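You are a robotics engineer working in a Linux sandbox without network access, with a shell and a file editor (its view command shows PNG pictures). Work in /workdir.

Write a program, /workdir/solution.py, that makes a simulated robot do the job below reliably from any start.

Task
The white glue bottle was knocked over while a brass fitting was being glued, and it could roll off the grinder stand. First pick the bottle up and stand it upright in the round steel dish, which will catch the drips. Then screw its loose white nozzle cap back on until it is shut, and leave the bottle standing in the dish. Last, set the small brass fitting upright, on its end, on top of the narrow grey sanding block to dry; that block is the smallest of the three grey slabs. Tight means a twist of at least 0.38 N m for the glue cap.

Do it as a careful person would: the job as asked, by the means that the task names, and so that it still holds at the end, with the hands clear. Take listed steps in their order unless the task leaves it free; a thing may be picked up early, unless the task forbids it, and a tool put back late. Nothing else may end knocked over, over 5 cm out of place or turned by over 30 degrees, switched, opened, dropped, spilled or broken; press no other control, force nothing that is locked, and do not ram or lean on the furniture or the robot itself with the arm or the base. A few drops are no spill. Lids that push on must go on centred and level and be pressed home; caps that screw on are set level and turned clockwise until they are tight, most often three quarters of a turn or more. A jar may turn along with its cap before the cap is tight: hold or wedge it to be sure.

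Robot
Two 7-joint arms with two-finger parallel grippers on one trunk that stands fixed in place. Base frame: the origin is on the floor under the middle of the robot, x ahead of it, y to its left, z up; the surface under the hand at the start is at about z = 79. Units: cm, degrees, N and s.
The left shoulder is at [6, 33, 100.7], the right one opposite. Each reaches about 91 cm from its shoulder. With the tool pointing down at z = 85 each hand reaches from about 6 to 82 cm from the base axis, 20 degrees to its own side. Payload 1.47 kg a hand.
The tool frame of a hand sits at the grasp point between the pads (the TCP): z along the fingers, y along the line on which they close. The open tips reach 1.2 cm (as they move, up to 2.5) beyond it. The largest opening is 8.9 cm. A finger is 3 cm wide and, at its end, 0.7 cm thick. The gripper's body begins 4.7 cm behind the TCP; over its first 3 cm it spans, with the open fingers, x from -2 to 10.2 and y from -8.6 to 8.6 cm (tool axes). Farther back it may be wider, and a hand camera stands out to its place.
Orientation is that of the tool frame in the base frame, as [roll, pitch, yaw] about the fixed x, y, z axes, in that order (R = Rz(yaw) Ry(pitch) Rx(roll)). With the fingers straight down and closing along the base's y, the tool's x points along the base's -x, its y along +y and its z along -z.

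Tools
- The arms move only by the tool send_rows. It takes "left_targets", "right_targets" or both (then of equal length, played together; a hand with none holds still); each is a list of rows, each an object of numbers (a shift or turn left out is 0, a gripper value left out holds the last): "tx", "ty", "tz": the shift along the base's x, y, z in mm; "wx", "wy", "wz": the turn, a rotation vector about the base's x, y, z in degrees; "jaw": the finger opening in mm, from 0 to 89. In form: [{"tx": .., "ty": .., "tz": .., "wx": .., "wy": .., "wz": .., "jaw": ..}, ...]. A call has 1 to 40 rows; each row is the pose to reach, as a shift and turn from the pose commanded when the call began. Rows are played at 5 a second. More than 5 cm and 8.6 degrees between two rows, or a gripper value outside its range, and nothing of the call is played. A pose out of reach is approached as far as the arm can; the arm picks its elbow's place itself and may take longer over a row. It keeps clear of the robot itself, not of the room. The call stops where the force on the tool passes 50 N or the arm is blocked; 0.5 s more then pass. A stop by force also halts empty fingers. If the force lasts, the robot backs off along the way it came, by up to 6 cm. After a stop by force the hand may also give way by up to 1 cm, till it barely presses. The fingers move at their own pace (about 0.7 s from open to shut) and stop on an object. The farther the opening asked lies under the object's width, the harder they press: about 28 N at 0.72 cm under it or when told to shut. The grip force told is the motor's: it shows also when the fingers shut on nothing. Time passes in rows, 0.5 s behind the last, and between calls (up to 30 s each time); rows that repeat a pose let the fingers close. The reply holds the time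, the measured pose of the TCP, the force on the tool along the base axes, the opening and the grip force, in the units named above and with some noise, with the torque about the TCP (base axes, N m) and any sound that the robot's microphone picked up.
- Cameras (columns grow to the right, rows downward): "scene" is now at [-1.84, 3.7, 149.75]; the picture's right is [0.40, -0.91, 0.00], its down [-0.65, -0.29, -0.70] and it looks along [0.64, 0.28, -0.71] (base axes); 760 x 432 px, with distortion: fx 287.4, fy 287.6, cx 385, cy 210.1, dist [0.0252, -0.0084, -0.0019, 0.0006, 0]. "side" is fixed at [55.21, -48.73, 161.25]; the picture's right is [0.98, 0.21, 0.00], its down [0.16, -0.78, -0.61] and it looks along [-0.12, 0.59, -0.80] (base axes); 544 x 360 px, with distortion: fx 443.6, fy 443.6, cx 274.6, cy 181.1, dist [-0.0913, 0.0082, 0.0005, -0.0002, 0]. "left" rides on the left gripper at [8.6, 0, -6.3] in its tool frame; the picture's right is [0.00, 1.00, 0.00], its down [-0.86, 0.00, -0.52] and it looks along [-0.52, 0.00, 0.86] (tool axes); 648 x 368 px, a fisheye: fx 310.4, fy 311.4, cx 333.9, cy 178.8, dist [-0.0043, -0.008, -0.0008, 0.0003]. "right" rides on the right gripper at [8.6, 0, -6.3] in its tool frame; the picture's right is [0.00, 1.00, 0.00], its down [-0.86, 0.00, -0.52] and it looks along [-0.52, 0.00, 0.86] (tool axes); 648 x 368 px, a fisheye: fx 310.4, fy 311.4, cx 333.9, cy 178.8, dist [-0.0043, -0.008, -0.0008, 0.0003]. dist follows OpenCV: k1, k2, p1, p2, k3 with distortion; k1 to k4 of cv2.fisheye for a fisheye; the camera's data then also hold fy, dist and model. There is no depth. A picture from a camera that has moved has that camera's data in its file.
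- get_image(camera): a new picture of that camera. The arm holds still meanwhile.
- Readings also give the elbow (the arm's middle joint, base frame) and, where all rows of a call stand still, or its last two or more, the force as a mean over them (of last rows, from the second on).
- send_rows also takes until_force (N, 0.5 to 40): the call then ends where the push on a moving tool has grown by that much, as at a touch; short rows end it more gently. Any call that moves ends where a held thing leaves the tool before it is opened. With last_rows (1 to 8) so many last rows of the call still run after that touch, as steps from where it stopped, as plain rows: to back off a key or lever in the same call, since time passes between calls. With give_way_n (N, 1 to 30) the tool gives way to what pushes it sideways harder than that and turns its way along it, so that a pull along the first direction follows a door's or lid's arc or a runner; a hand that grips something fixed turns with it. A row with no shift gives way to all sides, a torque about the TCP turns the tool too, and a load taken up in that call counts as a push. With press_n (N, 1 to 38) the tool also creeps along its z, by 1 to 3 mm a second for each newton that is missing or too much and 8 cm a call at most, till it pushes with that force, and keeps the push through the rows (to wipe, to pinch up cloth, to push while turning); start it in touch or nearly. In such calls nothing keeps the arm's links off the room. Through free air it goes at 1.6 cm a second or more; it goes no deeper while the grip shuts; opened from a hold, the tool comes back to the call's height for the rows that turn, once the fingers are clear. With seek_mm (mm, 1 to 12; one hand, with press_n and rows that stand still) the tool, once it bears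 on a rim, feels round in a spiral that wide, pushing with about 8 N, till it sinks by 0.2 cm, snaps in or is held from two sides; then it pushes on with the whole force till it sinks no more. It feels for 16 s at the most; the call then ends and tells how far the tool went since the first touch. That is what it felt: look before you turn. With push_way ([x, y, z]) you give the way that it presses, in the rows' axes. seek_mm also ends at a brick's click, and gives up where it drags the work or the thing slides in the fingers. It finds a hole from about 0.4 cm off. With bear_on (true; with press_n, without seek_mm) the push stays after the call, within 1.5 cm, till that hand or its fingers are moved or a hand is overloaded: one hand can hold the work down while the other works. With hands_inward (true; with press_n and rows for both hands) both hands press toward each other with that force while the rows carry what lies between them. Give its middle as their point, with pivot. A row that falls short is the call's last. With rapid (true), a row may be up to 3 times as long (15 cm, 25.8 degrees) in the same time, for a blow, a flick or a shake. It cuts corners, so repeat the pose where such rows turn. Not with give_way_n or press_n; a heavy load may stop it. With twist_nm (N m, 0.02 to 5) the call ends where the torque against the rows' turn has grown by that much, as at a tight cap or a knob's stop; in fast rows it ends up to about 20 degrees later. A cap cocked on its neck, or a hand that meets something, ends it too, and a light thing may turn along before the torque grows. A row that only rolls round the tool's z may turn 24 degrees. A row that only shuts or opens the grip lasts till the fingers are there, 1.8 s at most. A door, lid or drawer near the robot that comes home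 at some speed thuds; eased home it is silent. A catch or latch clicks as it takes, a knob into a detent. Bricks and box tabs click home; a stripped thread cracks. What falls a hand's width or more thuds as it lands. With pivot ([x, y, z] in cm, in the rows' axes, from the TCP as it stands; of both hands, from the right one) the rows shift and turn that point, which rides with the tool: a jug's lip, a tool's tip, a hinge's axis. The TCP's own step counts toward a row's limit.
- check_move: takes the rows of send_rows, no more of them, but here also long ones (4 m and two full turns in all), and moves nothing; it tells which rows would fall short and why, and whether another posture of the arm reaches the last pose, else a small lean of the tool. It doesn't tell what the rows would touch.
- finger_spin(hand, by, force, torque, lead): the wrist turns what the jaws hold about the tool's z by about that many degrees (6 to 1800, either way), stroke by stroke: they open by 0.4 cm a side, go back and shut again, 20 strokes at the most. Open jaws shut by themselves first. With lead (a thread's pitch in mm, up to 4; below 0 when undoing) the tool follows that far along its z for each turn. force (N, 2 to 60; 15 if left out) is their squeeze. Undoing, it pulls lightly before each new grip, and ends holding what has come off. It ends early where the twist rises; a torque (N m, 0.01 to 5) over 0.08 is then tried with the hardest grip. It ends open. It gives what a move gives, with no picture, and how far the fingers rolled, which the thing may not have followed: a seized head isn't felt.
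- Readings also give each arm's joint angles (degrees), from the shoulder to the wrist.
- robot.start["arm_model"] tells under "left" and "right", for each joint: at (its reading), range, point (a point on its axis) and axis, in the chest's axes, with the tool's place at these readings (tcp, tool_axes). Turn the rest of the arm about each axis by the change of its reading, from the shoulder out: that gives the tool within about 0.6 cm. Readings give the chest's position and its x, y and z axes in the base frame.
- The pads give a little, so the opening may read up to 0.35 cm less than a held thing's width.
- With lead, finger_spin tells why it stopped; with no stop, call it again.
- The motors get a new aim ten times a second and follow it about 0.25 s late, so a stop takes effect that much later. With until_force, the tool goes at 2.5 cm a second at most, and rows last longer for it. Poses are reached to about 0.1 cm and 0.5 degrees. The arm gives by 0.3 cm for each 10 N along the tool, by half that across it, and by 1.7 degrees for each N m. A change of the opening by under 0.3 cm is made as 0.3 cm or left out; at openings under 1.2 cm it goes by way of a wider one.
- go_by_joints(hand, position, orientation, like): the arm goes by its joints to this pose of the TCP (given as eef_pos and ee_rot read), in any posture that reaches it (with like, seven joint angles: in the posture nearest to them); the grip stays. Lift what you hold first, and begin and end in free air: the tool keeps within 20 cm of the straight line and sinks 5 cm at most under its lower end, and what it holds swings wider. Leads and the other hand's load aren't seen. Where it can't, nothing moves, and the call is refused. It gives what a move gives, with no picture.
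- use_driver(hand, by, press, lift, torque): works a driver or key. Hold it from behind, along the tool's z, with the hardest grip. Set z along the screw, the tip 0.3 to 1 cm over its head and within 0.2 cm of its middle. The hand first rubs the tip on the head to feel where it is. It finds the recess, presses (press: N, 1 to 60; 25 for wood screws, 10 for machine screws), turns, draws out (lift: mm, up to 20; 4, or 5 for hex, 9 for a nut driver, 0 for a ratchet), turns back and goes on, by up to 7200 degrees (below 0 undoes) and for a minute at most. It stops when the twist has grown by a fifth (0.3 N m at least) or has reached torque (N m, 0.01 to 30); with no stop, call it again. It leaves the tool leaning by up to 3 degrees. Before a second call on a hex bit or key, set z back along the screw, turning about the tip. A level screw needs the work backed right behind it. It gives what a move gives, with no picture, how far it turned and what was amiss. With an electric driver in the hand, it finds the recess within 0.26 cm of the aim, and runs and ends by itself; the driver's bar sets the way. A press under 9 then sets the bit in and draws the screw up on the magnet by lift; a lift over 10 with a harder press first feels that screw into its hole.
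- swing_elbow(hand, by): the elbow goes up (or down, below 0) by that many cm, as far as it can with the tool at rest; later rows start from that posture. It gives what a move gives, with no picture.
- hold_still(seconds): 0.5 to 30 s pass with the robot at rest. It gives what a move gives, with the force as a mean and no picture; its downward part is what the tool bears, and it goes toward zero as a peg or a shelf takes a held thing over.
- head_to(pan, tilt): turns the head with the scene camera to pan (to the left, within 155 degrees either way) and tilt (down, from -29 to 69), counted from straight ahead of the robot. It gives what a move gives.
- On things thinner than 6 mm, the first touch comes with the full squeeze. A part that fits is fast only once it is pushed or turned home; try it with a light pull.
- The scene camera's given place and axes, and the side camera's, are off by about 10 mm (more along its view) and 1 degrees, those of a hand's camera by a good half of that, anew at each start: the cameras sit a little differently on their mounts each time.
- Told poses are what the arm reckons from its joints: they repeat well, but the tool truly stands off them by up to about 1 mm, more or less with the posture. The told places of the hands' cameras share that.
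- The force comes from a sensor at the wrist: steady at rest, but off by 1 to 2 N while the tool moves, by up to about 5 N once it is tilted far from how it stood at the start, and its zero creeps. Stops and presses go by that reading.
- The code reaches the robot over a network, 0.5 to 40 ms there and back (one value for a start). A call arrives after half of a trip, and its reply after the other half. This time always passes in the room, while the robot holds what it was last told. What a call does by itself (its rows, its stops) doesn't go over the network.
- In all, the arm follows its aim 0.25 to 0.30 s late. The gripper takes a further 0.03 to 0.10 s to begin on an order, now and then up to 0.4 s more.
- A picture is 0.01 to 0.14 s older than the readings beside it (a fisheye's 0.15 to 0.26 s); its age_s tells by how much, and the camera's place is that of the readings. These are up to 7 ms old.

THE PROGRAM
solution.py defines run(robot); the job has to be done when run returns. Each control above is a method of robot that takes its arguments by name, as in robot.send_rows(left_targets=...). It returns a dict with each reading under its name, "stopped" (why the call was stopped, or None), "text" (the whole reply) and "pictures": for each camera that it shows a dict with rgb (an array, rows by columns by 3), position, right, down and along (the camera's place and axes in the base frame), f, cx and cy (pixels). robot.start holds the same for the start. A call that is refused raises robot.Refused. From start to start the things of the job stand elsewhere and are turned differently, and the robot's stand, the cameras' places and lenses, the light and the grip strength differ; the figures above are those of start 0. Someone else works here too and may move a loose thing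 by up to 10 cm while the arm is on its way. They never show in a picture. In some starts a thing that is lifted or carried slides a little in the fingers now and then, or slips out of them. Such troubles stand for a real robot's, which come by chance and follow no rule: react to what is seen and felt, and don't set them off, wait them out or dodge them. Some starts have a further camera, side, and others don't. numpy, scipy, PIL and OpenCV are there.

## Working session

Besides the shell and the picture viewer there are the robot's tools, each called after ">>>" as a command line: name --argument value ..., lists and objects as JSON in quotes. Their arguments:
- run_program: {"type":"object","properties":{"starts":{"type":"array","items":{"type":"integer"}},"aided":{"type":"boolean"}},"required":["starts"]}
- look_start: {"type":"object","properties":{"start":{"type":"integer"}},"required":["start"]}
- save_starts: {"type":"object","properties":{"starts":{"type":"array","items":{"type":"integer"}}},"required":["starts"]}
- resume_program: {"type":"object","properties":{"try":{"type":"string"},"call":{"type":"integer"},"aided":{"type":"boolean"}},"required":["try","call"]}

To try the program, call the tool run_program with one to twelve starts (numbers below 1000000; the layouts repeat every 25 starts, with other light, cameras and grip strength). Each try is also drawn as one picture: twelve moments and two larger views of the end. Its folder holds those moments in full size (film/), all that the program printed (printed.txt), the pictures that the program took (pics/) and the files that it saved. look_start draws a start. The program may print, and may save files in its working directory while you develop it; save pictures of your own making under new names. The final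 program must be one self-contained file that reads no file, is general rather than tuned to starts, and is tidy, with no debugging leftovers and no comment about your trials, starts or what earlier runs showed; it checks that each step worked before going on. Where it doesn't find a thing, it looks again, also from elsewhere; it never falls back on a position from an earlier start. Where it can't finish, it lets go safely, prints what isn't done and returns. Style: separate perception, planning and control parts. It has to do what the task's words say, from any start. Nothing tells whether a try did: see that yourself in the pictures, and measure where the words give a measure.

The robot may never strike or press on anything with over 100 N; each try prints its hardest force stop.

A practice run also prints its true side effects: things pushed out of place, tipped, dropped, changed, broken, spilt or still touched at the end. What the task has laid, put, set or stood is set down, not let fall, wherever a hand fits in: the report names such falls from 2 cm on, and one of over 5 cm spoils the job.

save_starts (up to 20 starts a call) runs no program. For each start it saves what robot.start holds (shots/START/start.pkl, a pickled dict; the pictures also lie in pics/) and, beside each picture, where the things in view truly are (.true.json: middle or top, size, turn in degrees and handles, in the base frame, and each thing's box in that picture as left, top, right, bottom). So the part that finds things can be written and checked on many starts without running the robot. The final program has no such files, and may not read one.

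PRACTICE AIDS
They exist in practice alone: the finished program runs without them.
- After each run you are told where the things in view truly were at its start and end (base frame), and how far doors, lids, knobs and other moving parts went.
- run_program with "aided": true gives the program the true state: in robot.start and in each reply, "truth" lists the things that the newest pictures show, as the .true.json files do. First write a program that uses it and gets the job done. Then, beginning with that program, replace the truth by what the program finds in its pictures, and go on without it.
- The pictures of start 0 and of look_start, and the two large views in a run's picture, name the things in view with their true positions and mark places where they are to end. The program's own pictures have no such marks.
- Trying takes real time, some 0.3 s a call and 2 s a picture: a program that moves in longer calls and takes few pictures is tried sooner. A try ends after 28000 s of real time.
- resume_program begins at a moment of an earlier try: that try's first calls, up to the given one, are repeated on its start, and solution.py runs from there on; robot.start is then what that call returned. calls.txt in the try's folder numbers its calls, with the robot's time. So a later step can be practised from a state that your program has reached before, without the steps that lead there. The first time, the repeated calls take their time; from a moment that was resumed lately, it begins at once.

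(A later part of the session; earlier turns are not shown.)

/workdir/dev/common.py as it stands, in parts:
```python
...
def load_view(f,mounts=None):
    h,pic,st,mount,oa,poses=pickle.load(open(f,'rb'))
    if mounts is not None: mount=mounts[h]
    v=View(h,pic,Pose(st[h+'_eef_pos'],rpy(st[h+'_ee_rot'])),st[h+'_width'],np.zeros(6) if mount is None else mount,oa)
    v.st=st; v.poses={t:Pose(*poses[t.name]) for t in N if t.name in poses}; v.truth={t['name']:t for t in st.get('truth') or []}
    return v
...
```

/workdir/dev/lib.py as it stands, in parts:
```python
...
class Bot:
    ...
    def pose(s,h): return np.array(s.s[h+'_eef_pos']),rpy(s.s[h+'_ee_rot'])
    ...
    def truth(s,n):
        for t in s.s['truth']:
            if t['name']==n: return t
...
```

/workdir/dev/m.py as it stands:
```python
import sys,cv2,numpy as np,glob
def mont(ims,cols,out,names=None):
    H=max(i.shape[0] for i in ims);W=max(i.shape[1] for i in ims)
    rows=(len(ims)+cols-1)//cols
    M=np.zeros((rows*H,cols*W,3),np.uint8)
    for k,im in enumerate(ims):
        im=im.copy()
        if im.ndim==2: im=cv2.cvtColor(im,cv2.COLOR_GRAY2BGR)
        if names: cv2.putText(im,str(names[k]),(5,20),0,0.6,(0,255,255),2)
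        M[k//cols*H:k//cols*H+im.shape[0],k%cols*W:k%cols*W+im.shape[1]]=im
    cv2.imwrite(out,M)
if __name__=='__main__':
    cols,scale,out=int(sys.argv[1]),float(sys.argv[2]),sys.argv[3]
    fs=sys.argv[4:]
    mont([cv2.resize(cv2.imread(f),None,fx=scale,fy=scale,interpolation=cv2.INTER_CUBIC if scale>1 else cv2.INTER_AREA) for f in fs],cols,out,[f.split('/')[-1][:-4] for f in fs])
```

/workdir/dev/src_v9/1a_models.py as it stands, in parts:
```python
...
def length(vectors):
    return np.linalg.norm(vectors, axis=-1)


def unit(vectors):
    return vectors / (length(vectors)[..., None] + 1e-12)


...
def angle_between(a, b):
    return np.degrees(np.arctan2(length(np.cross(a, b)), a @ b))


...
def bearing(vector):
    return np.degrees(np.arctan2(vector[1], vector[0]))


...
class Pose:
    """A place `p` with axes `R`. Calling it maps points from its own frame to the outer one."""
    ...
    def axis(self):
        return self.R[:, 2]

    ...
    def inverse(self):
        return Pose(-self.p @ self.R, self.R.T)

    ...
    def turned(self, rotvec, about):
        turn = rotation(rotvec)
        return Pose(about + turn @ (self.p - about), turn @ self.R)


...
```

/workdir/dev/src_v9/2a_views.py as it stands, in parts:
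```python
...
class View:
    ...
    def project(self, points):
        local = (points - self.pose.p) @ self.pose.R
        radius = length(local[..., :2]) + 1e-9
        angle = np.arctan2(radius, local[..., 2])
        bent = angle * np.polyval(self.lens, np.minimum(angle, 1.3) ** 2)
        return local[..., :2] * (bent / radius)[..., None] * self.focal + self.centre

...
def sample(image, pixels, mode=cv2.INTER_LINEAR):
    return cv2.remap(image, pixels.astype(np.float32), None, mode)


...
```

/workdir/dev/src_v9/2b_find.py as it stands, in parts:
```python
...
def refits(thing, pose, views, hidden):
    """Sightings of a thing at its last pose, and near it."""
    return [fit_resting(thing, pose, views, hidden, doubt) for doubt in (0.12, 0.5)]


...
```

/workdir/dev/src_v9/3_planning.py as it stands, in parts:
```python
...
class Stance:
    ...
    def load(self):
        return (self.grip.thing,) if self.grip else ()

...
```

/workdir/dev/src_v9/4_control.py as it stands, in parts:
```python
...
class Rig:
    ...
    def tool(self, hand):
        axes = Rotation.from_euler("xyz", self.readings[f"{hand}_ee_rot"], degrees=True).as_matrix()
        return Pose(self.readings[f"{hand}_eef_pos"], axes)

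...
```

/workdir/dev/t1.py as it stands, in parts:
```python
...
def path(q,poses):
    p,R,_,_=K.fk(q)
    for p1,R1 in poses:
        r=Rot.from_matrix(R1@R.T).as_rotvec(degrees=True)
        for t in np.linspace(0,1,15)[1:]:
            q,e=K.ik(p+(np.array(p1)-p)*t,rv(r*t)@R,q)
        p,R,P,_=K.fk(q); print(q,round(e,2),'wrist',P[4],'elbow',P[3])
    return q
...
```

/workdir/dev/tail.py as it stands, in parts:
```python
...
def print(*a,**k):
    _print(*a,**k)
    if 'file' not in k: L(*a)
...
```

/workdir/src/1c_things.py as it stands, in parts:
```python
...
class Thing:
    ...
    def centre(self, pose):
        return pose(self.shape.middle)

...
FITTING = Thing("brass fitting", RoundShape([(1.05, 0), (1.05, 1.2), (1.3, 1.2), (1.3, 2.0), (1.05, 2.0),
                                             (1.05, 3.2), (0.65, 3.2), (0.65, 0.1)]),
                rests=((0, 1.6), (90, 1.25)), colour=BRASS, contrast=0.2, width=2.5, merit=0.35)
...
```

>>> run_program --starts '[286208,998628,348253,421170]'

```text
start 286208: the program ran to its end; ended at 335 s after 215 calls; force stops 0; side effects: none; picture: runs/052_start286208/film.png
truly, at the start (base frame, cm): wood glue bottle middle [34.3, 5.1, 82.6], turned -90.0 degrees; steel parts dish middle [44.8, -15.5, 81.1], turned -7.0 degrees; brass fitting middle [45.0, 1.0, 80.6], turned -90.0 degrees; grey sanding block middle [68.1, -3.4, 84.0], turned -145.0 degrees; eye shield middle [57.0, -23.4, 106.1], turned to 0.0 degrees (shut 100.0, open 0.0); tool rest middle [48.6, -23.5, 88.0], slid to 0.0 (shut 0.0, open 2.2); tool rest clamp knob middle [47.7, -27.1, 87.1], turned to 180.0 degrees (shut 0.0, open 180.0); grinding wheel middle [59.2, -23.7, 89.7], turned to 0.0 degrees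 (shut 0.0, open 360.0); glue cap middle [35.0, -15.0, 81.1], turned -90.0 degrees; grinder switch middle [50.7, -34.5, 82.1], turned to -14.0 degrees (shut -14.0, open 14.0); fittings box middle [55.2, 11.6, 89.0], turned -57.0 degrees; belt roller middle [32.9, -45.3, 87.9], turned to 0.0 degrees (shut 0.0, open 360.0); clear fittings pack middle [61.1, 11.1, 86.8], turned -57.0 degrees; orange rag middle [72.4, -15.2, 83.1], its own corners [[63.6, -10.3, 79.5], [62.3, -19.6, 79.2], [83.5, -23.3, 80.3], [82.2, -2.5, 81.0]], 49% lying open; concrete paver middle [52.4, 28.7, 81.5], turned -57.0 degrees; wide pine packer middle [68.2, -3.2, 80.5], turned -145.0 degrees
truly, at the end (base frame, cm): wood glue bottle middle [44.8, -15.4, 88.7], turned 140.0 degrees; steel parts dish middle [44.8, -15.5, 81.1], turned -8.0 degrees; brass fitting middle [68.0, -3.4, 87.6], turned -102.0 degrees; grey sanding block middle [68.2, -3.4, 84.0], turned -145.0 degrees; belt roller middle [32.9, -45.3, 87.9], turned to 0.0 degrees (shut 0.0, open 360.0); glue cap middle [44.8, -15.4, 99.2], turned 86.0 degrees; tool rest clamp knob middle [47.7, -27.1, 87.1], turned to 180.0 degrees (shut 0.0, open 180.0); eye shield middle [57.0, -23.4, 106.1], turned to 0.0 degrees (shut 100.0, open 0.0); tool rest middle [48.6, -23.5, 88.0], slid to 0.0 (shut 0.0, open 2.2); rusty steel wedge middle [46.5, 59.0, 90.7], turned -12.0 degrees; grinder switch middle [50.7, -34.5, 82.1], turned to -14.0 degrees (shut -14.0, open 14.0); quench pot middle [37.0, -65.0, 83.5], turned -90.0 degrees; concrete paver middle [52.4, 28.7, 81.5], turned -57.0 degrees; grey lapping stone middle [58.5, 32.7, 85.5], turned -31.0 degrees; grinding wheel middle [59.2, -23.7, 89.7], turned to 0.0 degrees (shut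 0.0, open 360.0)
truly, parts that move: eye shield turns from 100 (shut) to 0 (open) degrees: 0 at the start, 0 to 0 on the way, 0 at the end; tool rest slides from 0 (shut) to 22 (open) mm: 0 at the start, 0 to 0 on the way, 0 at the end; tool rest clamp knob turns from 0 (shut) to 180 (open) degrees: 180 at the start, 180 to 180 on the way, 180 at the end; grinding wheel turns from 0 (shut) to 360 (open) degrees: 0 at the start, 0 to 0 on the way, 0 at the end; grinder switch turns from -14 (shut) to 14 (open) degrees: -14 at the start, -14 to -14 on the way, -14 at the end; belt roller turns from 0 (shut) to 360 (open) degrees: 0 at the start, 0 to 0 on the way, 0 at the end
done: stand the glue bottle in the dish
cap tightened to 0.52 N m
done: screw the cap on
done: stand the brass fitting on the block

start 998628: the program ran to its end; ended at 345 s after 228 calls; force stops 0; side effects: none; picture: runs/052_start998628/film.png
truly, at the start (base frame, cm): wood glue bottle middle [34.3, 15.1, 82.6], turned -90.0 degrees; steel parts dish middle [46.8, -6.0, 81.1], turned -14.0 degrees; brass fitting middle [45.0, 11.0, 80.6], turned -90.0 degrees; grey sanding block middle [68.2, 6.6, 84.0], turned -145.0 degrees; eye shield middle [57.0, -13.4, 106.1], turned to 0.0 degrees (shut 100.0, open 0.0); tool rest middle [48.6, -13.5, 88.0], slid to 0.0 (shut 0.0, open 2.2); tool rest clamp knob middle [47.7, -17.1, 87.1], turned to 180.0 degrees (shut 0.0, open 180.0); fittings box middle [55.2, 21.6, 89.0], turned -57.0 degrees; grinding wheel middle [59.2, -13.7, 89.7], turned to 0.0 degrees (shut 0.0, open 360.0); glue cap middle [35.0, -5.0, 81.1], turned -90.0 degrees; concrete paver middle [52.4, 38.7, 81.5], turned -57.0 degrees; belt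 roller middle [32.9, -35.3, 87.9], turned to 0.0 degrees (shut 0.0, open 360.0); grey lapping stone middle [58.5, 42.7, 85.5], turned -31.0 degrees; clear fittings pack middle [61.1, 21.1, 86.8], turned -57.0 degrees; grinder switch middle [50.7, -24.5, 82.1], turned to -14.0 degrees (shut -14.0, open 14.0); rusty steel wedge middle [46.5, 69.0, 90.7], turned -12.0 degrees
truly, at the end (base frame, cm): wood glue bottle middle [46.1, -5.7, 88.7], turned 129.0 degrees; steel parts dish middle [46.8, -6.0, 81.1], turned -14.0 degrees; brass fitting middle [68.2, 6.4, 87.6], turned -80.0 degrees; grey sanding block middle [68.2, 6.6, 84.0], turned -145.0 degrees; belt roller middle [32.9, -35.3, 87.9], turned to 0.0 degrees (shut 0.0, open 360.0); quench pot middle [37.0, -55.0, 83.5], turned -90.0 degrees; tool rest clamp knob middle [47.7, -17.1, 87.1], turned to 180.0 degrees (shut 0.0, open 180.0); glue cap middle [46.1, -5.7, 99.2], turned -2.0 degrees; eye shield middle [57.0, -13.4, 106.1], turned to 0.0 degrees (shut 100.0, open 0.0); tool rest middle [48.6, -13.5, 88.0], slid to 0.0 (shut 0.0, open 2.2); concrete paver middle [52.4, 38.7, 81.5], turned -57.0 degrees; grinder switch middle [50.7, -24.5, 82.1], turned to -14.0 degrees (shut -14.0, open 14.0); fittings box middle [55.2, 21.6, 89.0], turned -57.0 degrees; grey lapping stone middle [58.5, 42.7, 85.5], turned -31.0 degrees; rusty steel wedge middle [46.5, 69.0, 90.7], turned -12.0 degrees
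truly, parts that move: eye shield turns from 100 (shut) to 0 (open) degrees: 0 at the start, 0 to 0 on the way, 0 at the end; tool rest slides from 0 (shut) to 22 (open) mm: 0 at the start, 0 to 0 on the way, 0 at the end; tool rest clamp knob turns from 0 (shut) to 180 (open) degrees: 180 at the start, 180 to 180 on the way, 180 at the end; grinding wheel turns from 0 (shut) to 360 (open) degrees: 0 at the start, 0 to 0 on the way, 0 at the end; belt roller turns from 0 (shut) to 360 (open) degrees: 0 at the start, 0 to 0 on the way, 0 at the end; grinder switch turns from -14 (shut) to 14 (open) degrees: -14 at the start, -14 to -14 on the way, -14 at the end
done: stand the glue bottle in the dish
cap tightened to 0.54 N m
done: screw the cap on
done: stand the brass fitting on the block

start 348253: the program ran to its end; ended at 344 s after 231 calls; force stops 0; side effects: none; picture: runs/052_start348253/film.png
truly, at the start (base frame, cm): wood glue bottle middle [34.3, 15.1, 82.6], turned -90.0 degrees; steel parts dish middle [46.8, -6.0, 81.1], turned -14.0 degrees; brass fitting middle [45.0, 11.0, 80.6], turned -90.0 degrees; grey sanding block middle [68.2, 6.6, 84.0], turned -145.0 degrees; eye shield middle [57.0, -13.4, 106.1], turned to 0.0 degrees (shut 100.0, open 0.0); tool rest middle [48.6, -13.5, 88.0], slid to 0.0 (shut 0.0, open 2.2); tool rest clamp knob middle [47.7, -17.1, 87.1], turned to 180.0 degrees (shut 0.0, open 180.0); grinding wheel middle [59.2, -13.7, 89.7], turned to 0.0 degrees (shut 0.0, open 360.0); glue cap middle [35.0, -5.0, 81.1], turned -90.0 degrees; fittings box middle [55.2, 21.6, 89.0], turned -57.0 degrees; grinder switch middle [50.7, -24.5, 82.1], turned to -14.0 degrees (shut -14.0, open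 14.0); concrete paver middle [52.4, 38.7, 81.5], turned -57.0 degrees; clear fittings pack middle [61.1, 21.1, 86.8], turned -57.0 degrees; belt roller middle [32.9, -35.3, 87.9], turned to 0.0 degrees (shut 0.0, open 360.0); grey lapping stone middle [58.5, 42.7, 85.5], turned -31.0 degrees; orange rag middle [72.4, -5.2, 83.1], its own corners [[63.6, -0.3, 79.5], [62.3, -9.6, 79.2], [83.5, -13.3, 80.3], [82.2, 7.5, 81.0]], 49% lying open
truly, at the end (base frame, cm): wood glue bottle middle [46.4, -6.0, 88.7], turned 142.0 degrees; steel parts dish middle [46.8, -6.0, 81.1], turned -14.0 degrees; brass fitting middle [67.9, 6.2, 87.6], turned -53.0 degrees; grey sanding block middle [68.1, 6.6, 84.0], turned -145.0 degrees; belt roller middle [32.9, -35.3, 87.9], turned to 0.0 degrees (shut 0.0, open 360.0); quench pot middle [37.0, -55.0, 83.5], turned -90.0 degrees; tool rest clamp knob middle [47.7, -17.1, 87.1], turned to 180.0 degrees (shut 0.0, open 180.0); glue cap middle [46.4, -6.0, 99.2], turned -17.0 degrees; eye shield middle [57.0, -13.4, 106.1], turned to 0.0 degrees (shut 100.0, open 0.0); tool rest middle [48.6, -13.5, 88.0], slid to 0.0 (shut 0.0, open 2.2); concrete paver middle [52.4, 38.7, 81.5], turned -57.0 degrees; grinder switch middle [50.7, -24.5, 82.1], turned to -14.0 degrees (shut -14.0, open 14.0); fittings box middle [55.2, 21.6, 89.0], turned -57.0 degrees; grey lapping stone middle [58.5, 42.7, 85.5], turned -31.0 degrees
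truly, parts that move: eye shield turns from 100 (shut) to 0 (open) degrees: 0 at the start, 0 to 0 on the way, 0 at the end; tool rest slides from 0 (shut) to 22 (open) mm: 0 at the start, 0 to 0 on the way, 0 at the end; tool rest clamp knob turns from 0 (shut) to 180 (open) degrees: 180 at the start, 180 to 180 on the way, 180 at the end; grinding wheel turns from 0 (shut) to 360 (open) degrees: 0 at the start, 0 to 0 on the way, 0 at the end; grinder switch turns from -14 (shut) to 14 (open) degrees: -14 at the start, -14 to -14 on the way, -14 at the end; belt roller turns from 0 (shut) to 360 (open) degrees: 0 at the start, 0 to 0 on the way, 0 at the end
done: stand the glue bottle in the dish
cap tightened to 0.55 N m
done: screw the cap on
done: stand the brass fitting on the block

start 421170: the program ran to its end; ended at 328 s after 215 calls; force stops 0; side effects: none; picture: runs/052_start421170/film.png
truly, at the start (base frame, cm): wood glue bottle middle [44.3, 10.1, 82.6], turned -90.0 degrees; steel parts dish middle [57.1, -9.4, 81.1], turned -84.0 degrees; brass fitting middle [55.0, 6.0, 80.6], turned -90.0 degrees; grey sanding block middle [78.2, 1.6, 84.0], turned -145.0 degrees; eye shield middle [67.0, -18.4, 106.1], turned to 0.0 degrees (shut 100.0, open 0.0); tool rest middle [58.6, -18.5, 88.0], slid to 0.0 (shut 0.0, open 2.2); tool rest clamp knob middle [57.7, -22.1, 87.1], turned to 180.0 degrees (shut 0.0, open 180.0); glue cap middle [45.0, -10.0, 81.1], turned -90.0 degrees; belt roller middle [42.9, -40.3, 87.9], turned to 0.0 degrees (shut 0.0, open 360.0); fittings box middle [65.2, 16.6, 89.0], turned -57.0 degrees; grinding wheel middle [69.2, -18.7, 89.7], turned to 0.0 degrees (shut 0.0, open 360.0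); grinder switch middle [60.7, -29.5, 82.1], turned to -14.0 degrees (shut -14.0, open 14.0); concrete paver middle [62.4, 33.7, 81.5], turned -57.0 degrees; clear fittings pack middle [71.1, 16.1, 86.8], turned -57.0 degrees; grey lapping stone middle [68.5, 37.7, 85.5], turned -31.0 degrees
truly, at the end (base frame, cm): wood glue bottle middle [57.2, -9.2, 88.7], turned 141.0 degrees; steel parts dish middle [57.1, -9.4, 81.1], turned -84.0 degrees; brass fitting middle [74.6, -0.4, 87.6], turned -143.0 degrees; grey sanding block middle [78.2, 1.6, 84.0], turned -145.0 degrees; belt roller middle [42.9, -40.3, 87.9], turned to 0.0 degrees (shut 0.0, open 360.0); quench pot middle [47.0, -60.0, 83.5], turned -90.0 degrees
truly, parts that move: eye shield turns from 100 (shut) to 0 (open) degrees: 0 at the start, 0 to 0 on the way, 0 at the end; tool rest slides from 0 (shut) to 22 (open) mm: 0 at the start, 0 to 0 on the way, 0 at the end; tool rest clamp knob turns from 0 (shut) to 180 (open) degrees: 180 at the start, 180 to 180 on the way, 180 at the end; belt roller turns from 0 (shut) to 360 (open) degrees: 0 at the start, 0 to 0 on the way, 0 at the end; grinding wheel turns from 0 (shut) to 360 (open) degrees: 0 at the start, 0 to 0 on the way, 0 at the end; grinder switch turns from -14 (shut) to 14 (open) degrees: -14 at the start, -14 to -14 on the way, -14 at the end
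done: stand the glue bottle in the dish
cap tightened to 0.55 N m
done: screw the cap on
done: stand the brass fitting on the block
```

>>> run_program --starts '[679821,480865,132823,664711]'

```text
start 679821: the program ran to its end; ended at 686 s after 429 calls; force stops 0; side effects: brass nipple tipped; picture: runs/053_start679821/film.png
truly, at the start (base frame, cm): wood glue bottle middle [39.3, 10.1, 82.6], turned -90.0 degrees; steel parts dish middle [49.7, -11.9, 81.1], turned 97.0 degrees; brass fitting middle [50.0, 6.0, 80.6], turned -90.0 degrees; grey sanding block middle [73.2, 1.6, 84.0], turned -145.0 degrees; eye shield middle [62.0, -18.4, 106.1], turned to 0.0 degrees (shut 100.0, open 0.0); tool rest middle [53.6, -18.5, 88.0], slid to 0.0 (shut 0.0, open 2.2); tool rest clamp knob middle [52.7, -22.1, 87.1], turned to 180.0 degrees (shut 0.0, open 180.0); fittings box middle [60.2, 16.6, 89.0], turned -57.0 degrees; glue cap middle [40.0, -10.0, 81.1], turned -90.0 degrees; grinding wheel middle [64.2, -18.7, 89.7], turned to 0.0 degrees (shut 0.0, open 360.0); grinder switch middle [55.7, -29.5, 82.1], turned to -14.0 degrees (shut -14.0, open 14.0); concrete paver middle [57.4, 33.7, 81.5], turned -57.0 degrees; belt roller middle [37.9, -40.3, 87.9], turned to 0.0 degrees (shut 0.0, open 360.0); clear fittings pack middle [66.1, 16.1, 86.8], turned -57.0 degrees; grey lapping stone middle [63.5, 37.7, 85.5], turned -31.0 degrees; orange rag middle [77.4, -10.2, 83.1], its own corners [[68.6, -5.3, 79.5], [67.3, -14.6, 79.2], [88.5, -18.3, 80.3], [87.2, 2.5, 81.0]], 49% lying open
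truly, at the end (base frame, cm): wood glue bottle middle [49.4, -11.9, 88.7], turned 129.0 degrees; steel parts dish middle [49.7, -11.9, 81.1], turned 97.0 degrees; brass fitting middle [73.7, 1.9, 87.6], turned -90.0 degrees; grey sanding block middle [73.2, 1.6, 84.0], turned -145.0 degrees; belt roller middle [37.9, -40.3, 87.9], turned to 0.0 degrees (shut 0.0, open 360.0); glue cap middle [49.4, -11.9, 99.2], turned -3.0 degrees; tool rest clamp knob middle [52.7, -22.1, 87.1], turned to 180.0 degrees (shut 0.0, open 180.0); quench pot middle [42.0, -60.0, 83.5], turned -90.0 degrees; tool rest middle [53.6, -18.5, 88.0], slid to 0.0 (shut 0.0, open 2.2); eye shield middle [62.0, -18.4, 106.1], turned to 0.0 degrees (shut 100.0, open 0.0); rusty steel wedge middle [51.5, 64.0, 90.7], turned -12.0 degrees
truly, parts that move: eye shield turns from 100 (shut) to 0 (open) degrees: 0 at the start, 0 to 0 on the way, 0 at the end; tool rest slides from 0 (shut) to 22 (open) mm: 0 at the start, 0 to 0 on the way, 0 at the end; tool rest clamp knob turns from 0 (shut) to 180 (open) degrees: 180 at the start, 180 to 180 on the way, 180 at the end; grinding wheel turns from 0 (shut) to 360 (open) degrees: 0 at the start, 0 to 0 on the way, 0 at the end; grinder switch turns from -14 (shut) to 14 (open) degrees: -14 at the start, -14 to -14 on the way, -14 at the end; belt roller turns from 0 (shut) to 360 (open) degrees: 0 at the start, 0 to 0 on the way, 0 at the end
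done: stand the glue bottle in the dish
cap tightened to 0.51 N m
done: screw the cap on
setback: the brass fitting is not in the left hand
done: stand the brass fitting on the block

start 480865: the program ran to its end; ended at 361 s after 230 calls; force stops 0; side effects: none; picture: runs/053_start480865/film.png
truly, at the start (base frame, cm): wood glue bottle middle [34.3, 10.1, 82.6], turned -90.0 degrees; steel parts dish middle [46.6, -10.4, 81.1], turned 49.0 degrees; brass fitting middle [45.0, 6.0, 80.6], turned -90.0 degrees; grey sanding block middle [68.2, 1.6, 84.0], turned -145.0 degrees; eye shield middle [57.0, -18.4, 106.1], turned to 0.0 degrees (shut 100.0, open 0.0); tool rest middle [48.6, -18.5, 88.0], slid to 0.0 (shut 0.0, open 2.2); tool rest clamp knob middle [47.7, -22.1, 87.1], turned to 180.0 degrees (shut 0.0, open 180.0); fittings box middle [55.2, 16.6, 89.0], turned -57.0 degrees; grinding wheel middle [59.2, -18.7, 89.7], turned to 0.0 degrees (shut 0.0, open 360.0); clear fittings pack middle [61.1, 16.1, 86.8], turned -57.0 degrees; glue cap middle [35.0, -10.0, 81.1], turned -90.0 degrees; grinder switch middle [50.7, -29.5, 82.1], turned to -14.0 degrees (shut -14.0, open 14.0); concrete paver middle [52.4, 33.7, 81.5], turned -57.0 degrees; grey lapping stone middle [58.5, 37.7, 85.5], turned -31.0 degrees; belt roller middle [32.9, -40.3, 87.9], turned to 0.0 degrees (shut 0.0, open 360.0); orange rag middle [72.4, -10.2, 83.1], its own corners [[63.6, -5.3, 79.5], [62.3, -14.6, 79.2], [83.5, -18.3, 80.3], [82.2, 2.5, 81.0]], 49% lying open
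truly, at the end (base frame, cm): wood glue bottle middle [45.8, -10.7, 88.7], turned 129.0 degrees; steel parts dish middle [46.6, -10.4, 81.1], turned 49.0 degrees; brass fitting middle [67.9, 1.2, 87.6], turned -91.0 degrees; grey sanding block middle [68.2, 1.6, 84.0], turned -145.0 degrees; belt roller middle [32.9, -40.3, 87.9], turned to 0.0 degrees (shut 0.0, open 360.0); glue cap middle [45.8, -10.7, 99.2], turned -2.0 degrees; tool rest clamp knob middle [47.7, -22.1, 87.1], turned to 180.0 degrees (shut 0.0, open 180.0); eye shield middle [57.0, -18.4, 106.1], turned to 0.0 degrees (shut 100.0, open 0.0); tool rest middle [48.6, -18.5, 88.0], slid to 0.0 (shut 0.0, open 2.2); quench pot middle [37.0, -60.0, 83.5], turned -90.0 degrees; rusty steel wedge middle [46.5, 64.0, 90.7], turned -12.0 degrees; grinder switch middle [50.7, -29.5, 82.1], turned to -14.0 degrees (shut -14.0, open 14.0); concrete paver middle [52.4, 33.7, 81.5], turned -57.0 degrees; grey lapping stone middle [58.5, 37.7, 85.5], turned -31.0 degrees; fittings box middle [55.2, 16.6, 89.0], turned -57.0 degrees
truly, parts that move: eye shield turns from 100 (shut) to 0 (open) degrees: 0 at the start, 0 to 0 on the way, 0 at the end; tool rest slides from 0 (shut) to 22 (open) mm: 0 at the start, 0 to 0 on the way, 0 at the end; tool rest clamp knob turns from 0 (shut) to 180 (open) degrees: 180 at the start, 180 to 180 on the way, 180 at the end; grinding wheel turns from 0 (shut) to 360 (open) degrees: 0 at the start, 0 to 0 on the way, 0 at the end; grinder switch turns from -14 (shut) to 14 (open) degrees: -14 at the start, -14 to -14 on the way, -14 at the end; belt roller turns from 0 (shut) to 360 (open) degrees: 0 at the start, 0 to 0 on the way, 0 at the end
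done: stand the glue bottle in the dish
cap tightened to 0.54 N m
done: screw the cap on
done: stand the brass fitting on the block

start 132823: the program ran to its end; ended at 361 s after 223 calls; force stops 0; side effects: none; picture: runs/053_start132823/film.png
truly, at the start (base frame, cm): wood glue bottle middle [44.3, 15.1, 82.6], turned -90.0 degrees; steel parts dish middle [56.2, -2.7, 81.1], turned 93.0 degrees; brass fitting middle [55.0, 11.0, 80.6], turned -90.0 degrees; grey sanding block middle [78.2, 6.6, 84.0], turned -145.0 degrees; tool rest middle [58.6, -13.5, 88.0], slid to 0.0 (shut 0.0, open 2.2); eye shield middle [67.0, -13.4, 106.1], turned to 0.0 degrees (shut 100.0, open 0.0); tool rest clamp knob middle [57.7, -17.1, 87.1], turned to 180.0 degrees (shut 0.0, open 180.0); glue cap middle [45.0, -5.0, 81.1], turned -90.0 degrees; rusty steel wedge middle [56.5, 69.0, 90.7], turned -12.0 degrees; grinding wheel middle [69.2, -13.7, 89.7], turned to 0.0 degrees (shut 0.0, open 360.0); grinder switch middle [60.7, -24.5, 82.1], turned to -14.0 degrees (shut -14.0, open 14.0); belt roller middle [42.9, -35.3, 87.9], turned to 0.0 degrees (shut 0.0, open 360.0); wooden peg middle [59.5, 77.7, 90.6], turned 1.0 degrees; centre punch middle [57.8, 84.8, 90.4], turned 16.0 degrees; fittings box middle [65.2, 21.6, 89.0], turned -57.0 degrees; flat steel bar middle [59.0, 93.0, 90.1], turned -8.0 degrees
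truly, at the end (base frame, cm): wood glue bottle middle [55.4, -2.8, 88.7], turned 141.0 degrees; steel parts dish middle [56.2, -2.7, 81.1], turned 93.0 degrees; brass fitting middle [78.0, 6.6, 87.6], turned -102.0 degrees; grey sanding block middle [78.2, 6.6, 84.0], turned -145.0 degrees; belt roller middle [42.9, -35.3, 87.9], turned to 0.0 degrees (shut 0.0, open 360.0); quench pot middle [47.0, -55.0, 83.5], turned -90.0 degrees
truly, parts that move: tool rest slides from 0 (shut) to 22 (open) mm: 0 at the start, 0 to 0 on the way, 0 at the end; eye shield turns from 100 (shut) to 0 (open) degrees: 0 at the start, 0 to 0 on the way, 0 at the end; tool rest clamp knob turns from 0 (shut) to 180 (open) degrees: 180 at the start, 180 to 180 on the way, 180 at the end; grinding wheel turns from 0 (shut) to 360 (open) degrees: 0 at the start, 0 to 0 on the way, 0 at the end; grinder switch turns from -14 (shut) to 14 (open) degrees: -14 at the start, -14 to -14 on the way, -14 at the end; belt roller turns from 0 (shut) to 360 (open) degrees: 0 at the start, 0 to 0 on the way, 0 at the end
done: stand the glue bottle in the dish
cap tightened to 0.51 N m
done: screw the cap on
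done: stand the brass fitting on the block

start 664711: the program ran to its end; ended at 528 s after 332 calls; force stops 0; side effects: none; picture: runs/053_start664711/film.png
truly, at the start (base frame, cm): wood glue bottle middle [44.3, 10.1, 82.6], turned -90.0 degrees; steel parts dish middle [56.8, -11.3, 81.1], turned -173.0 degrees; brass fitting middle [55.0, 6.0, 80.6], turned -90.0 degrees; grey sanding block middle [78.2, 1.6, 84.0], turned -145.0 degrees; eye shield middle [67.0, -18.4, 106.1], turned to 0.0 degrees (shut 100.0, open 0.0); fittings box middle [65.2, 16.6, 89.0], turned -57.0 degrees; tool rest middle [58.6, -18.5, 88.0], slid to 0.0 (shut 0.0, open 2.2); glue cap middle [45.0, -10.0, 81.1], turned -90.0 degrees; tool rest clamp knob middle [57.7, -22.1, 87.1], turned to 180.0 degrees (shut 0.0, open 180.0); concrete paver middle [62.4, 33.7, 81.5], turned -57.0 degrees; clear fittings pack middle [71.1, 16.1, 86.8], turned -57.0 degrees; belt roller middle [42.9, -40.3, 87.9], turned to 0.0 degrees (shut 0.0, open 360.0); grey lapping stone middle [68.5, 37.7, 85.5], turned -31.0 degrees; grinding wheel middle [69.2, -18.7, 89.7], turned to 0.0 degrees (shut 0.0, open 360.0); grinder switch middle [60.7, -29.5, 82.1], turned to -14.0 degrees (shut -14.0, open 14.0)
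truly, at the end (base frame, cm): wood glue bottle middle [56.8, -10.7, 88.7], turned 117.0 degrees; steel parts dish middle [56.8, -11.3, 81.1], turned -173.0 degrees; brass fitting middle [75.2, -0.5, 87.6], turned 82.0 degrees; grey sanding block middle [78.2, 1.6, 84.0], turned -145.0 degrees; belt roller middle [42.9, -40.3, 87.9], turned to 0.0 degrees (shut 0.0, open 360.0); quench pot middle [47.0, -60.0, 83.5], turned -90.0 degrees
truly, parts that move: eye shield turns from 100 (shut) to 0 (open) degrees: 0 at the start, 0 to 0 on the way, 0 at the end; tool rest slides from 0 (shut) to 22 (open) mm: 0 at the start, 0 to 0 on the way, 0 at the end; tool rest clamp knob turns from 0 (shut) to 180 (open) degrees: 180 at the start, 180 to 180 on the way, 180 at the end; belt roller turns from 0 (shut) to 360 (open) degrees: 0 at the start, 0 to 0 on the way, 0 at the end; grinding wheel turns from 0 (shut) to 360 (open) degrees: 0 at the start, 0 to 0 on the way, 0 at the end; grinder switch turns from -14 (shut) to 14 (open) degrees: -14 at the start, -14 to -14 on the way, -14 at the end
done: stand the glue bottle in the dish
cap tightened to 0.52 N m
done: screw the cap on
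setback: the brass fitting is not in the left hand
done: stand the brass fitting on the block
```

```bash
cd /workdir; ls runs/053_start679821/pics/*.png | xargs -n1 basename | tail -48 | tr '\n' ' '; echo; sed -n '195,232p' runs/053_start679821/calls.txt | tr '\n' ';'; echo; ls runs/053_start664711/pics/*.png | xargs -n1 basename | tail -32 | tr '\n' ' '
```

```text
152_left.png 168_right.png 172_right.png 177_left.png 215_left.png 217_left.png 230_left.png 235_left.png 249_left.png 252_left.png 255_left.png 258_left.png 261_left.png 264_left.png 268_left.png 271_left.png 274_left.png 278_left.png 287_right.png 290_right.png 293_right.png 296_right.png 299_right.png 302_right.png 305_right.png 308_right.png 312_right.png 316_right.png 328_left.png 332_left.png 336_left.png 353_right.png 357_right.png 360_right.png 376_left.png 380_left.png 384_left.png 399_right.png 403_right.png 406_right.png 420_left.png 424_left.png 432_left.png 442_left.png 446_left.png 450_left.png 461_left.png 468_left.png 
195 306.3 s go_by_joints;196 307.2 s go_by_joints;197 308.4 s go_by_joints;198 309.4 s hold_still;199 309.4 s get_image;200 310.4 s send_rows;201 314.8 s send_rows;202 315.8 s hold_still;203 315.8 s get_image;204 317.1 s send_rows;205 319.5 s send_rows;206 325.4 s go_by_joints;207 326.4 s send_rows;208 328.3 s go_by_joints;209 329.5 s go_by_joints;210 330.6 s go_by_joints;211 332.6 s go_by_joints;212 333.5 s send_rows;213 335.4 s go_by_joints;214 336.4 s go_by_joints;215 337.4 s hold_still;216 337.4 s get_image;217 338.4 s go_by_joints;218 339.4 s hold_still;219 339.4 s get_image;220 340.5 s go_by_joints;221 341.5 s hold_still;222 341.5 s get_image;223 343.3 s go_by_joints;224 344.3 s hold_still;225 344.3 s get_image;226 345.6 s go_by_joints;227 346.6 s hold_still;228 346.6 s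 get_image;229 348.4 s go_by_joints;230 349.4 s hold_still;231 349.4 s get_image;232 350.3 s go_by_joints;
211_right.png 213_right.png 224_left.png 229_left.png 243_left.png 246_left.png 249_left.png 252_left.png 255_left.png 259_left.png 262_left.png 265_left.png 268_left.png 272_left.png 281_right.png 284_right.png 287_right.png 290_right.png 293_right.png 296_right.png 299_right.png 303_right.png 306_right.png 310_right.png 320_left.png 324_left.png 331_left.png 339_left.png 345_left.png 349_left.png 359_left.png 366_left.png 
```

```bash
cd /workdir && python3 dev/m.py 5 0.42 dev/o.png runs/053_start679821/pics/{230_left,235_left,261_left,328_left,332_left,336_left,353_right,357_right,360_right,376_left,380_left,384_left,399_right,403_right,406_right,420_left,424_left,432_left,442_left,450_left}.png
```

```text
(no output)
```

View /workdir/dev/o.png

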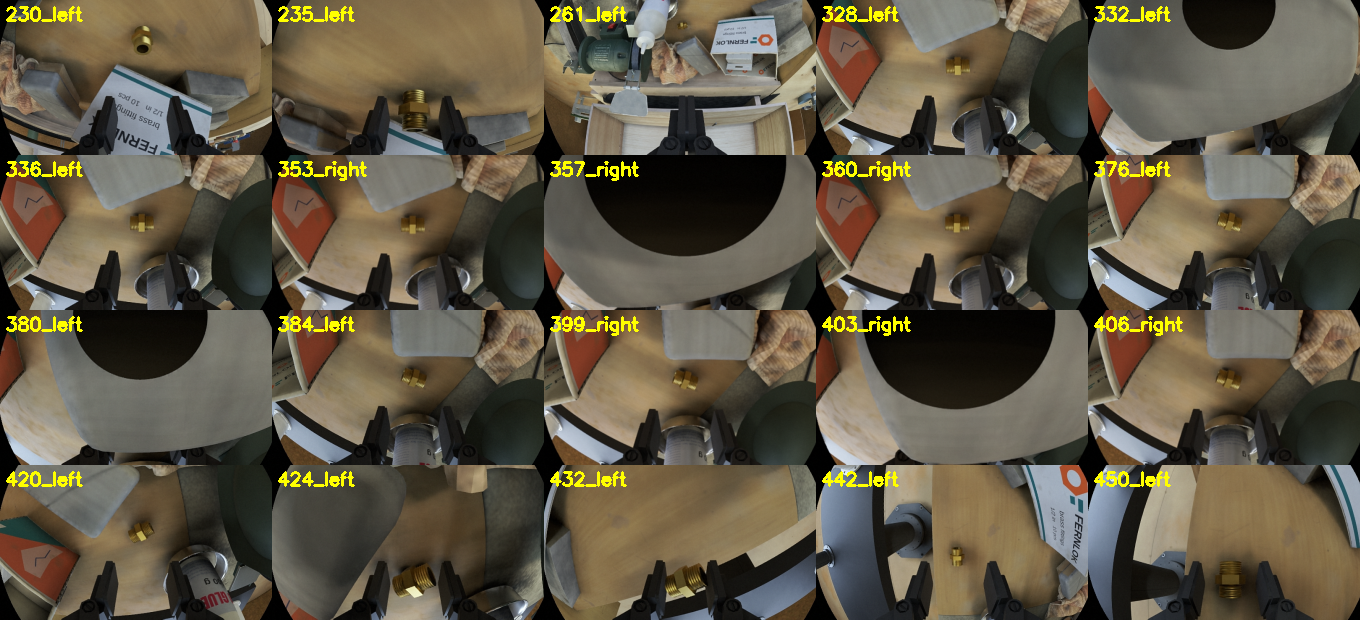

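```bash
cd /workdir; python3 - <<'E'
import cv2,numpy as np
def crop(f,half=62,k=4):
    im=cv2.imread(f); t=np.log(cv2.GaussianBlur(im.astype(np.float32),(0,0),6)+8); c=2*t[...,1]-t[...,0]-t[...,2]; c[:120]=0; c[:,:230]=0; c[:,430:]=0
    m=c>0.7*c.max(); y,x=np.argwhere(m).mean(0)
    M=np.array([[k,0,half*k-k*x],[0,k,half*k-k*y]]); o=cv2.warpAffine(im,M,(2*half*k,2*half*k),flags=cv2.INTER_CUBIC)
    return (255*(o/255)**0.7).astype(np.uint8)
d='runs/053_start679821/pics/'; e='runs/053_start664711/pics/'
cv2.imwrite('dev/o.png',np.hstack([crop(d+'235_left.png',60,3),crop(d+'424_left.png',60,3),crop(d+'432_left.png',60,3),crop(d+'450_left.png',60,3)]))
E
```

```text
(no output)
```

View /workdir/dev/o.png

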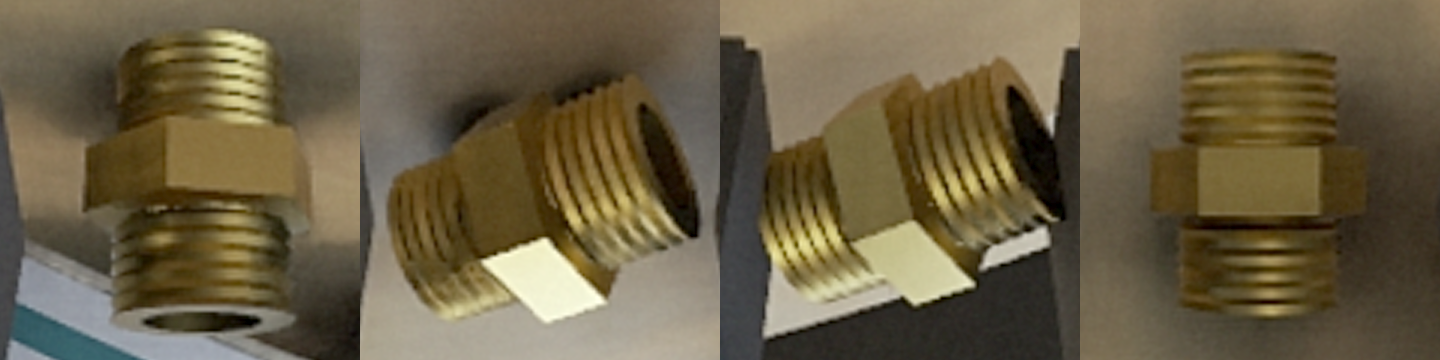

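```bash
cd /workdir && cat > /tmp/f1.py <<'E'
exec(open('/workdir/dev/common.py').read())
out=[]
for d in sorted(glob.glob('runs/0[1-4]*/')):
    if not os.path.exists(d+'log.txt'): continue
    for l in open(d+'log.txt'):
        if ' still brass' in l or ' find brass' in l or ' grip brass' in l:
            f=d+f'v{int(l.split()[1][1:]):03d}.pkl'
            if not os.path.exists(f): continue
            try: v=load_view(f)
            except Exception: continue
            t=v.truth.get('brass fitting')
            if t: out.append((f,length(v.pose.p-t['centre']),t['tilt'],l.split()[2],t))
pickle.dump(out,open('/tmp/f1.pkl','wb'))
ly=[o for o in out if 45<o[2]<135]
print(len(out),len(ly),len([o for o in ly if o[1]<14]),len([o for o in out if o[2]>135])); print(ly[0][4]); print([ (o[0][5:],round(o[1])) for o in ly if o[1]<14])
E
python3 /tmp/f1.py; cat dev/drops.py | head -40
```

```text
420 134 49 10
{'name': 'brass fitting', 'centre': [46.2, 12.5, 80.2], 'size': [2.8, 2.4, 3.2], 'yaw': -55.0, 'tilt': 90, 'foot_top_z': [78.5, 82.0]}
[('017_start1/v372.pkl', 13), ('017_start1/v461.pkl', 13), ('017_start19/v552.pkl', 12), ('017_start24/v382.pkl', 12), ('017_start24/v472.pkl', 12), ('018_start3/v410.pkl', 13), ('035_start15/v471.pkl', 12), ('042_start5/v299.pkl', 12), ('043_start13/v268.pkl', 12), ('043_start13/v364.pkl', 12), ('043_start13/v459.pkl', 12), ('043_start13/v554.pkl', 12), ('043_start13/v649.pkl', 12), ('043_start13/v745.pkl', 12), ('043_start13/v841.pkl', 12), ('043_start13/v937.pkl', 12), ('043_start13/v1032.pkl', 12), ('043_start13/v1128.pkl', 12), ('043_start13/v1224.pkl', 12), ('043_start13/v1320.pkl', 12), ('043_start4/v231.pkl', 14), ('043_start4/v326.pkl', 14), ('043_start4/v420.pkl', 14), ('043_start4/v514.pkl', 14), ('043_start4/v608.pkl', 14), ('043_start5/v220.pkl',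 12), ('043_start5/v226.pkl', 12), ('043_start5/v244.pkl', 12), ('043_start5/v339.pkl', 12), ('043_start5/v433.pkl', 12), ('043_start5/v527.pkl', 12), ('043_start5/v621.pkl', 12), ('043_start5/v715.pkl', 12), ('043_start5/v809.pkl', 12), ('043_start5/v903.pkl', 12), ('043_start5/v997.pkl', 12), ('043_start5/v1091.pkl', 12), ('043_start5/v1185.pkl', 12), ('043_start5/v1279.pkl', 12), ('043_start5/v1373.pkl', 12), ('043_start7/v229.pkl', 11), ('043_start7/v234.pkl', 11), ('043_start7/v252.pkl', 11), ('043_start7/v347.pkl', 11), ('043_start7/v441.pkl', 11), ('043_start7/v535.pkl', 11), ('043_start7/v629.pkl', 11), ('043_start7/v653.pkl', 14), ('043_start7/v674.pkl', 12)]


# ---- practice experiment: drop the fitting again and again, score the guess of its top ----
def _drops(j):
    d=np.random.default_rng(int(_os.getcwd().split('start')[-1])); t0=_tm.time(); before=None; S=j.scene
    spot=np.r_[FITTING.centre(S.poses[FITTING])[:2],TABLE_Z]; spot[0]=max(43,spot[0]-7); spot[1]-=2
    for k in range(14):
        if _tm.time()-t0>4300: break
        try:
            hand=j.pick_up_part(FITTING,lambda:j.planner.carries(FITTING,block_places(S)))
            h=d.uniform(4,9); pl=j.planner.placings(hand,j.rig.grips[hand],places_on(FITTING,[(spot,0)]),None)
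            j.travel_to_any(j.planner.onward(st,st.tool.shifted(h*Z)) for _,st in pl)
            j.look(hand); now=_truth(FITTING)['tilt']>90
            if before is not None: L('RESULT',note,'KEPT' if now==before else 'FLIPPED')
            before=now; st=j.rig.stance(hand); t=st.tool; oa=j.other_arm(hand); grip=st.grip
            for _ in range(100):
                v=d.uniform(0,2.6)*heading(d.uniform(0,360)); tilt=d.uniform(-35,35)
                mid=t.turned(tilt*t.R[:,1],FITTING.centre(t@grip.pose)); tools=[mid.shifted(i*v) for i in range(-3,2)]
                path=straight(t,tools[0])+tools[1:]; end,cl=j.planner.trace(st,path,oa)
                if end and min(cl.min(),j.planner.hand_clearance(replace(st,opening=4.5),path,(),oa).min())>1.5: break
            else: v,tilt,tools=0*Z,0,[t]*5
            j.rig.slide_to(hand,tools[0]); rows=j.rig.rows(hand,tools[1:])
            rows[hand+'_targets'][2]['jaw']=45.; j.rig.grips[hand]=None; j.rig.call('send_rows',**rows)
            c=FITTING.centre(tools[3]@grip.pose); S.poses[FITTING]=Pose(c-1.6*Z); j.let_go(hand)
            S.poses[FITTING]=Pose(np.r_[c[:2],TABLE_Z]); j.seek(FITTING,hand); P=S.poses[FITTING]; e=(FITTING.centre(P)-c)*(X+Y)
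            note=f"h{h:.1f} v{5*length(v):.0f} tilt{abs(tilt):.0f} -> tilt{P.tilt:.0f} dist{length(e):.1f} along{e@P.axis:.1f}"; L('DROP',note)
        except Setback as e:
            L('exp setback',e); before=None; j.withdraw(); j.survey(np.zeros(3)); j.need(FITTING)
    j.withdraw(); Job.left_to_do=lambda s:[]
Job.stand_fitting=_drops
```

```bash
cd /workdir && cat > /tmp/f2.py <<'E'
exec(open('/workdir/dev/common.py').read())
out=pickle.load(open('/tmp/f1.pkl','rb')); data=[]
for f,dist,tilt,kind,t in out:
    if not(45<tilt<135 and dist<14.5 and kind=='still' and '/04' in f): continue
    d=os.path.dirname(f); c=int(os.path.basename(f)[1:-4]); v=load_view(f)
    later=sorted(int(os.path.basename(g)[1:-4]) for g in glob.glob(d+'/v*.pkl')); later=[k for k in later if k>c]
    if not later: continue
    w=load_view(d+f'/v{later[0]:03d}.pkl'); tt=w.truth.get('brass fitting')
    if not tt or 30<tt['tilt']<150 or w.st[w.hand+'_width']>3.2: continue
    P=v.poses[FITTING]; held=(v.tool.inverse()@P); up=(w.tool@held).axis[2]>0
    if up!=(tt['tilt']<90): P=P.turned(180*Z,FITTING.centre(P))
    s=max(refits(FITTING,P,[v],lambda v,p:np.zeros(len(p),bool)),key=lambda s:s.merit); Q=s.pose
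    if Q.axis@P.axis<0: Q=Q.turned(180*Z,FITTING.centre(Q))
    data.append((f,Q.p,Q.R,s.merit,t['yaw']))
pickle.dump(data,open('/tmp/f2.pkl','wb')); print(len(data)); print([(round(bearing(R[:,2])),y) for _,_,R,_,y in data])
ims=[]
for f,p,R,m,_ in data:
    v=load_view(f); Q=Pose(p,R); c=FITTING.centre(Q); side=unit(np.cross(Q.axis,v.pose.p-c))
    z,s=np.meshgrid(np.arange(-2.1,2.1,0.0175),np.arange(-1.6,1.6,0.0175)); pts=c+z[...,None]*Q.axis+s[...,None]*side
    im=sample(v.rgb,v.project(pts),cv2.INTER_CUBIC)[...,::-1]; im=(255*(im/255)**0.7).astype(np.uint8)
    cv2.putText(im,f"{angle_between(v.pose.p-c,Q.axis):.0f}",(3,14),0,.5,(0,255,255),1); ims.append((angle_between(v.pose.p-c,Q.axis),im))
ims=[i for _,i in sorted(ims,key=lambda x:x[0])]
ims=[ims[int(k)] for k in np.linspace(0,len(ims)-1,24)]
cv2.imwrite('dev/o.png',np.vstack([np.hstack(ims[k:k+6]) for k in range(0,24,6)]))
E
python3 /tmp/f2.py
```

```text
2
[(19, 109.0), (123, 33.0)]
```

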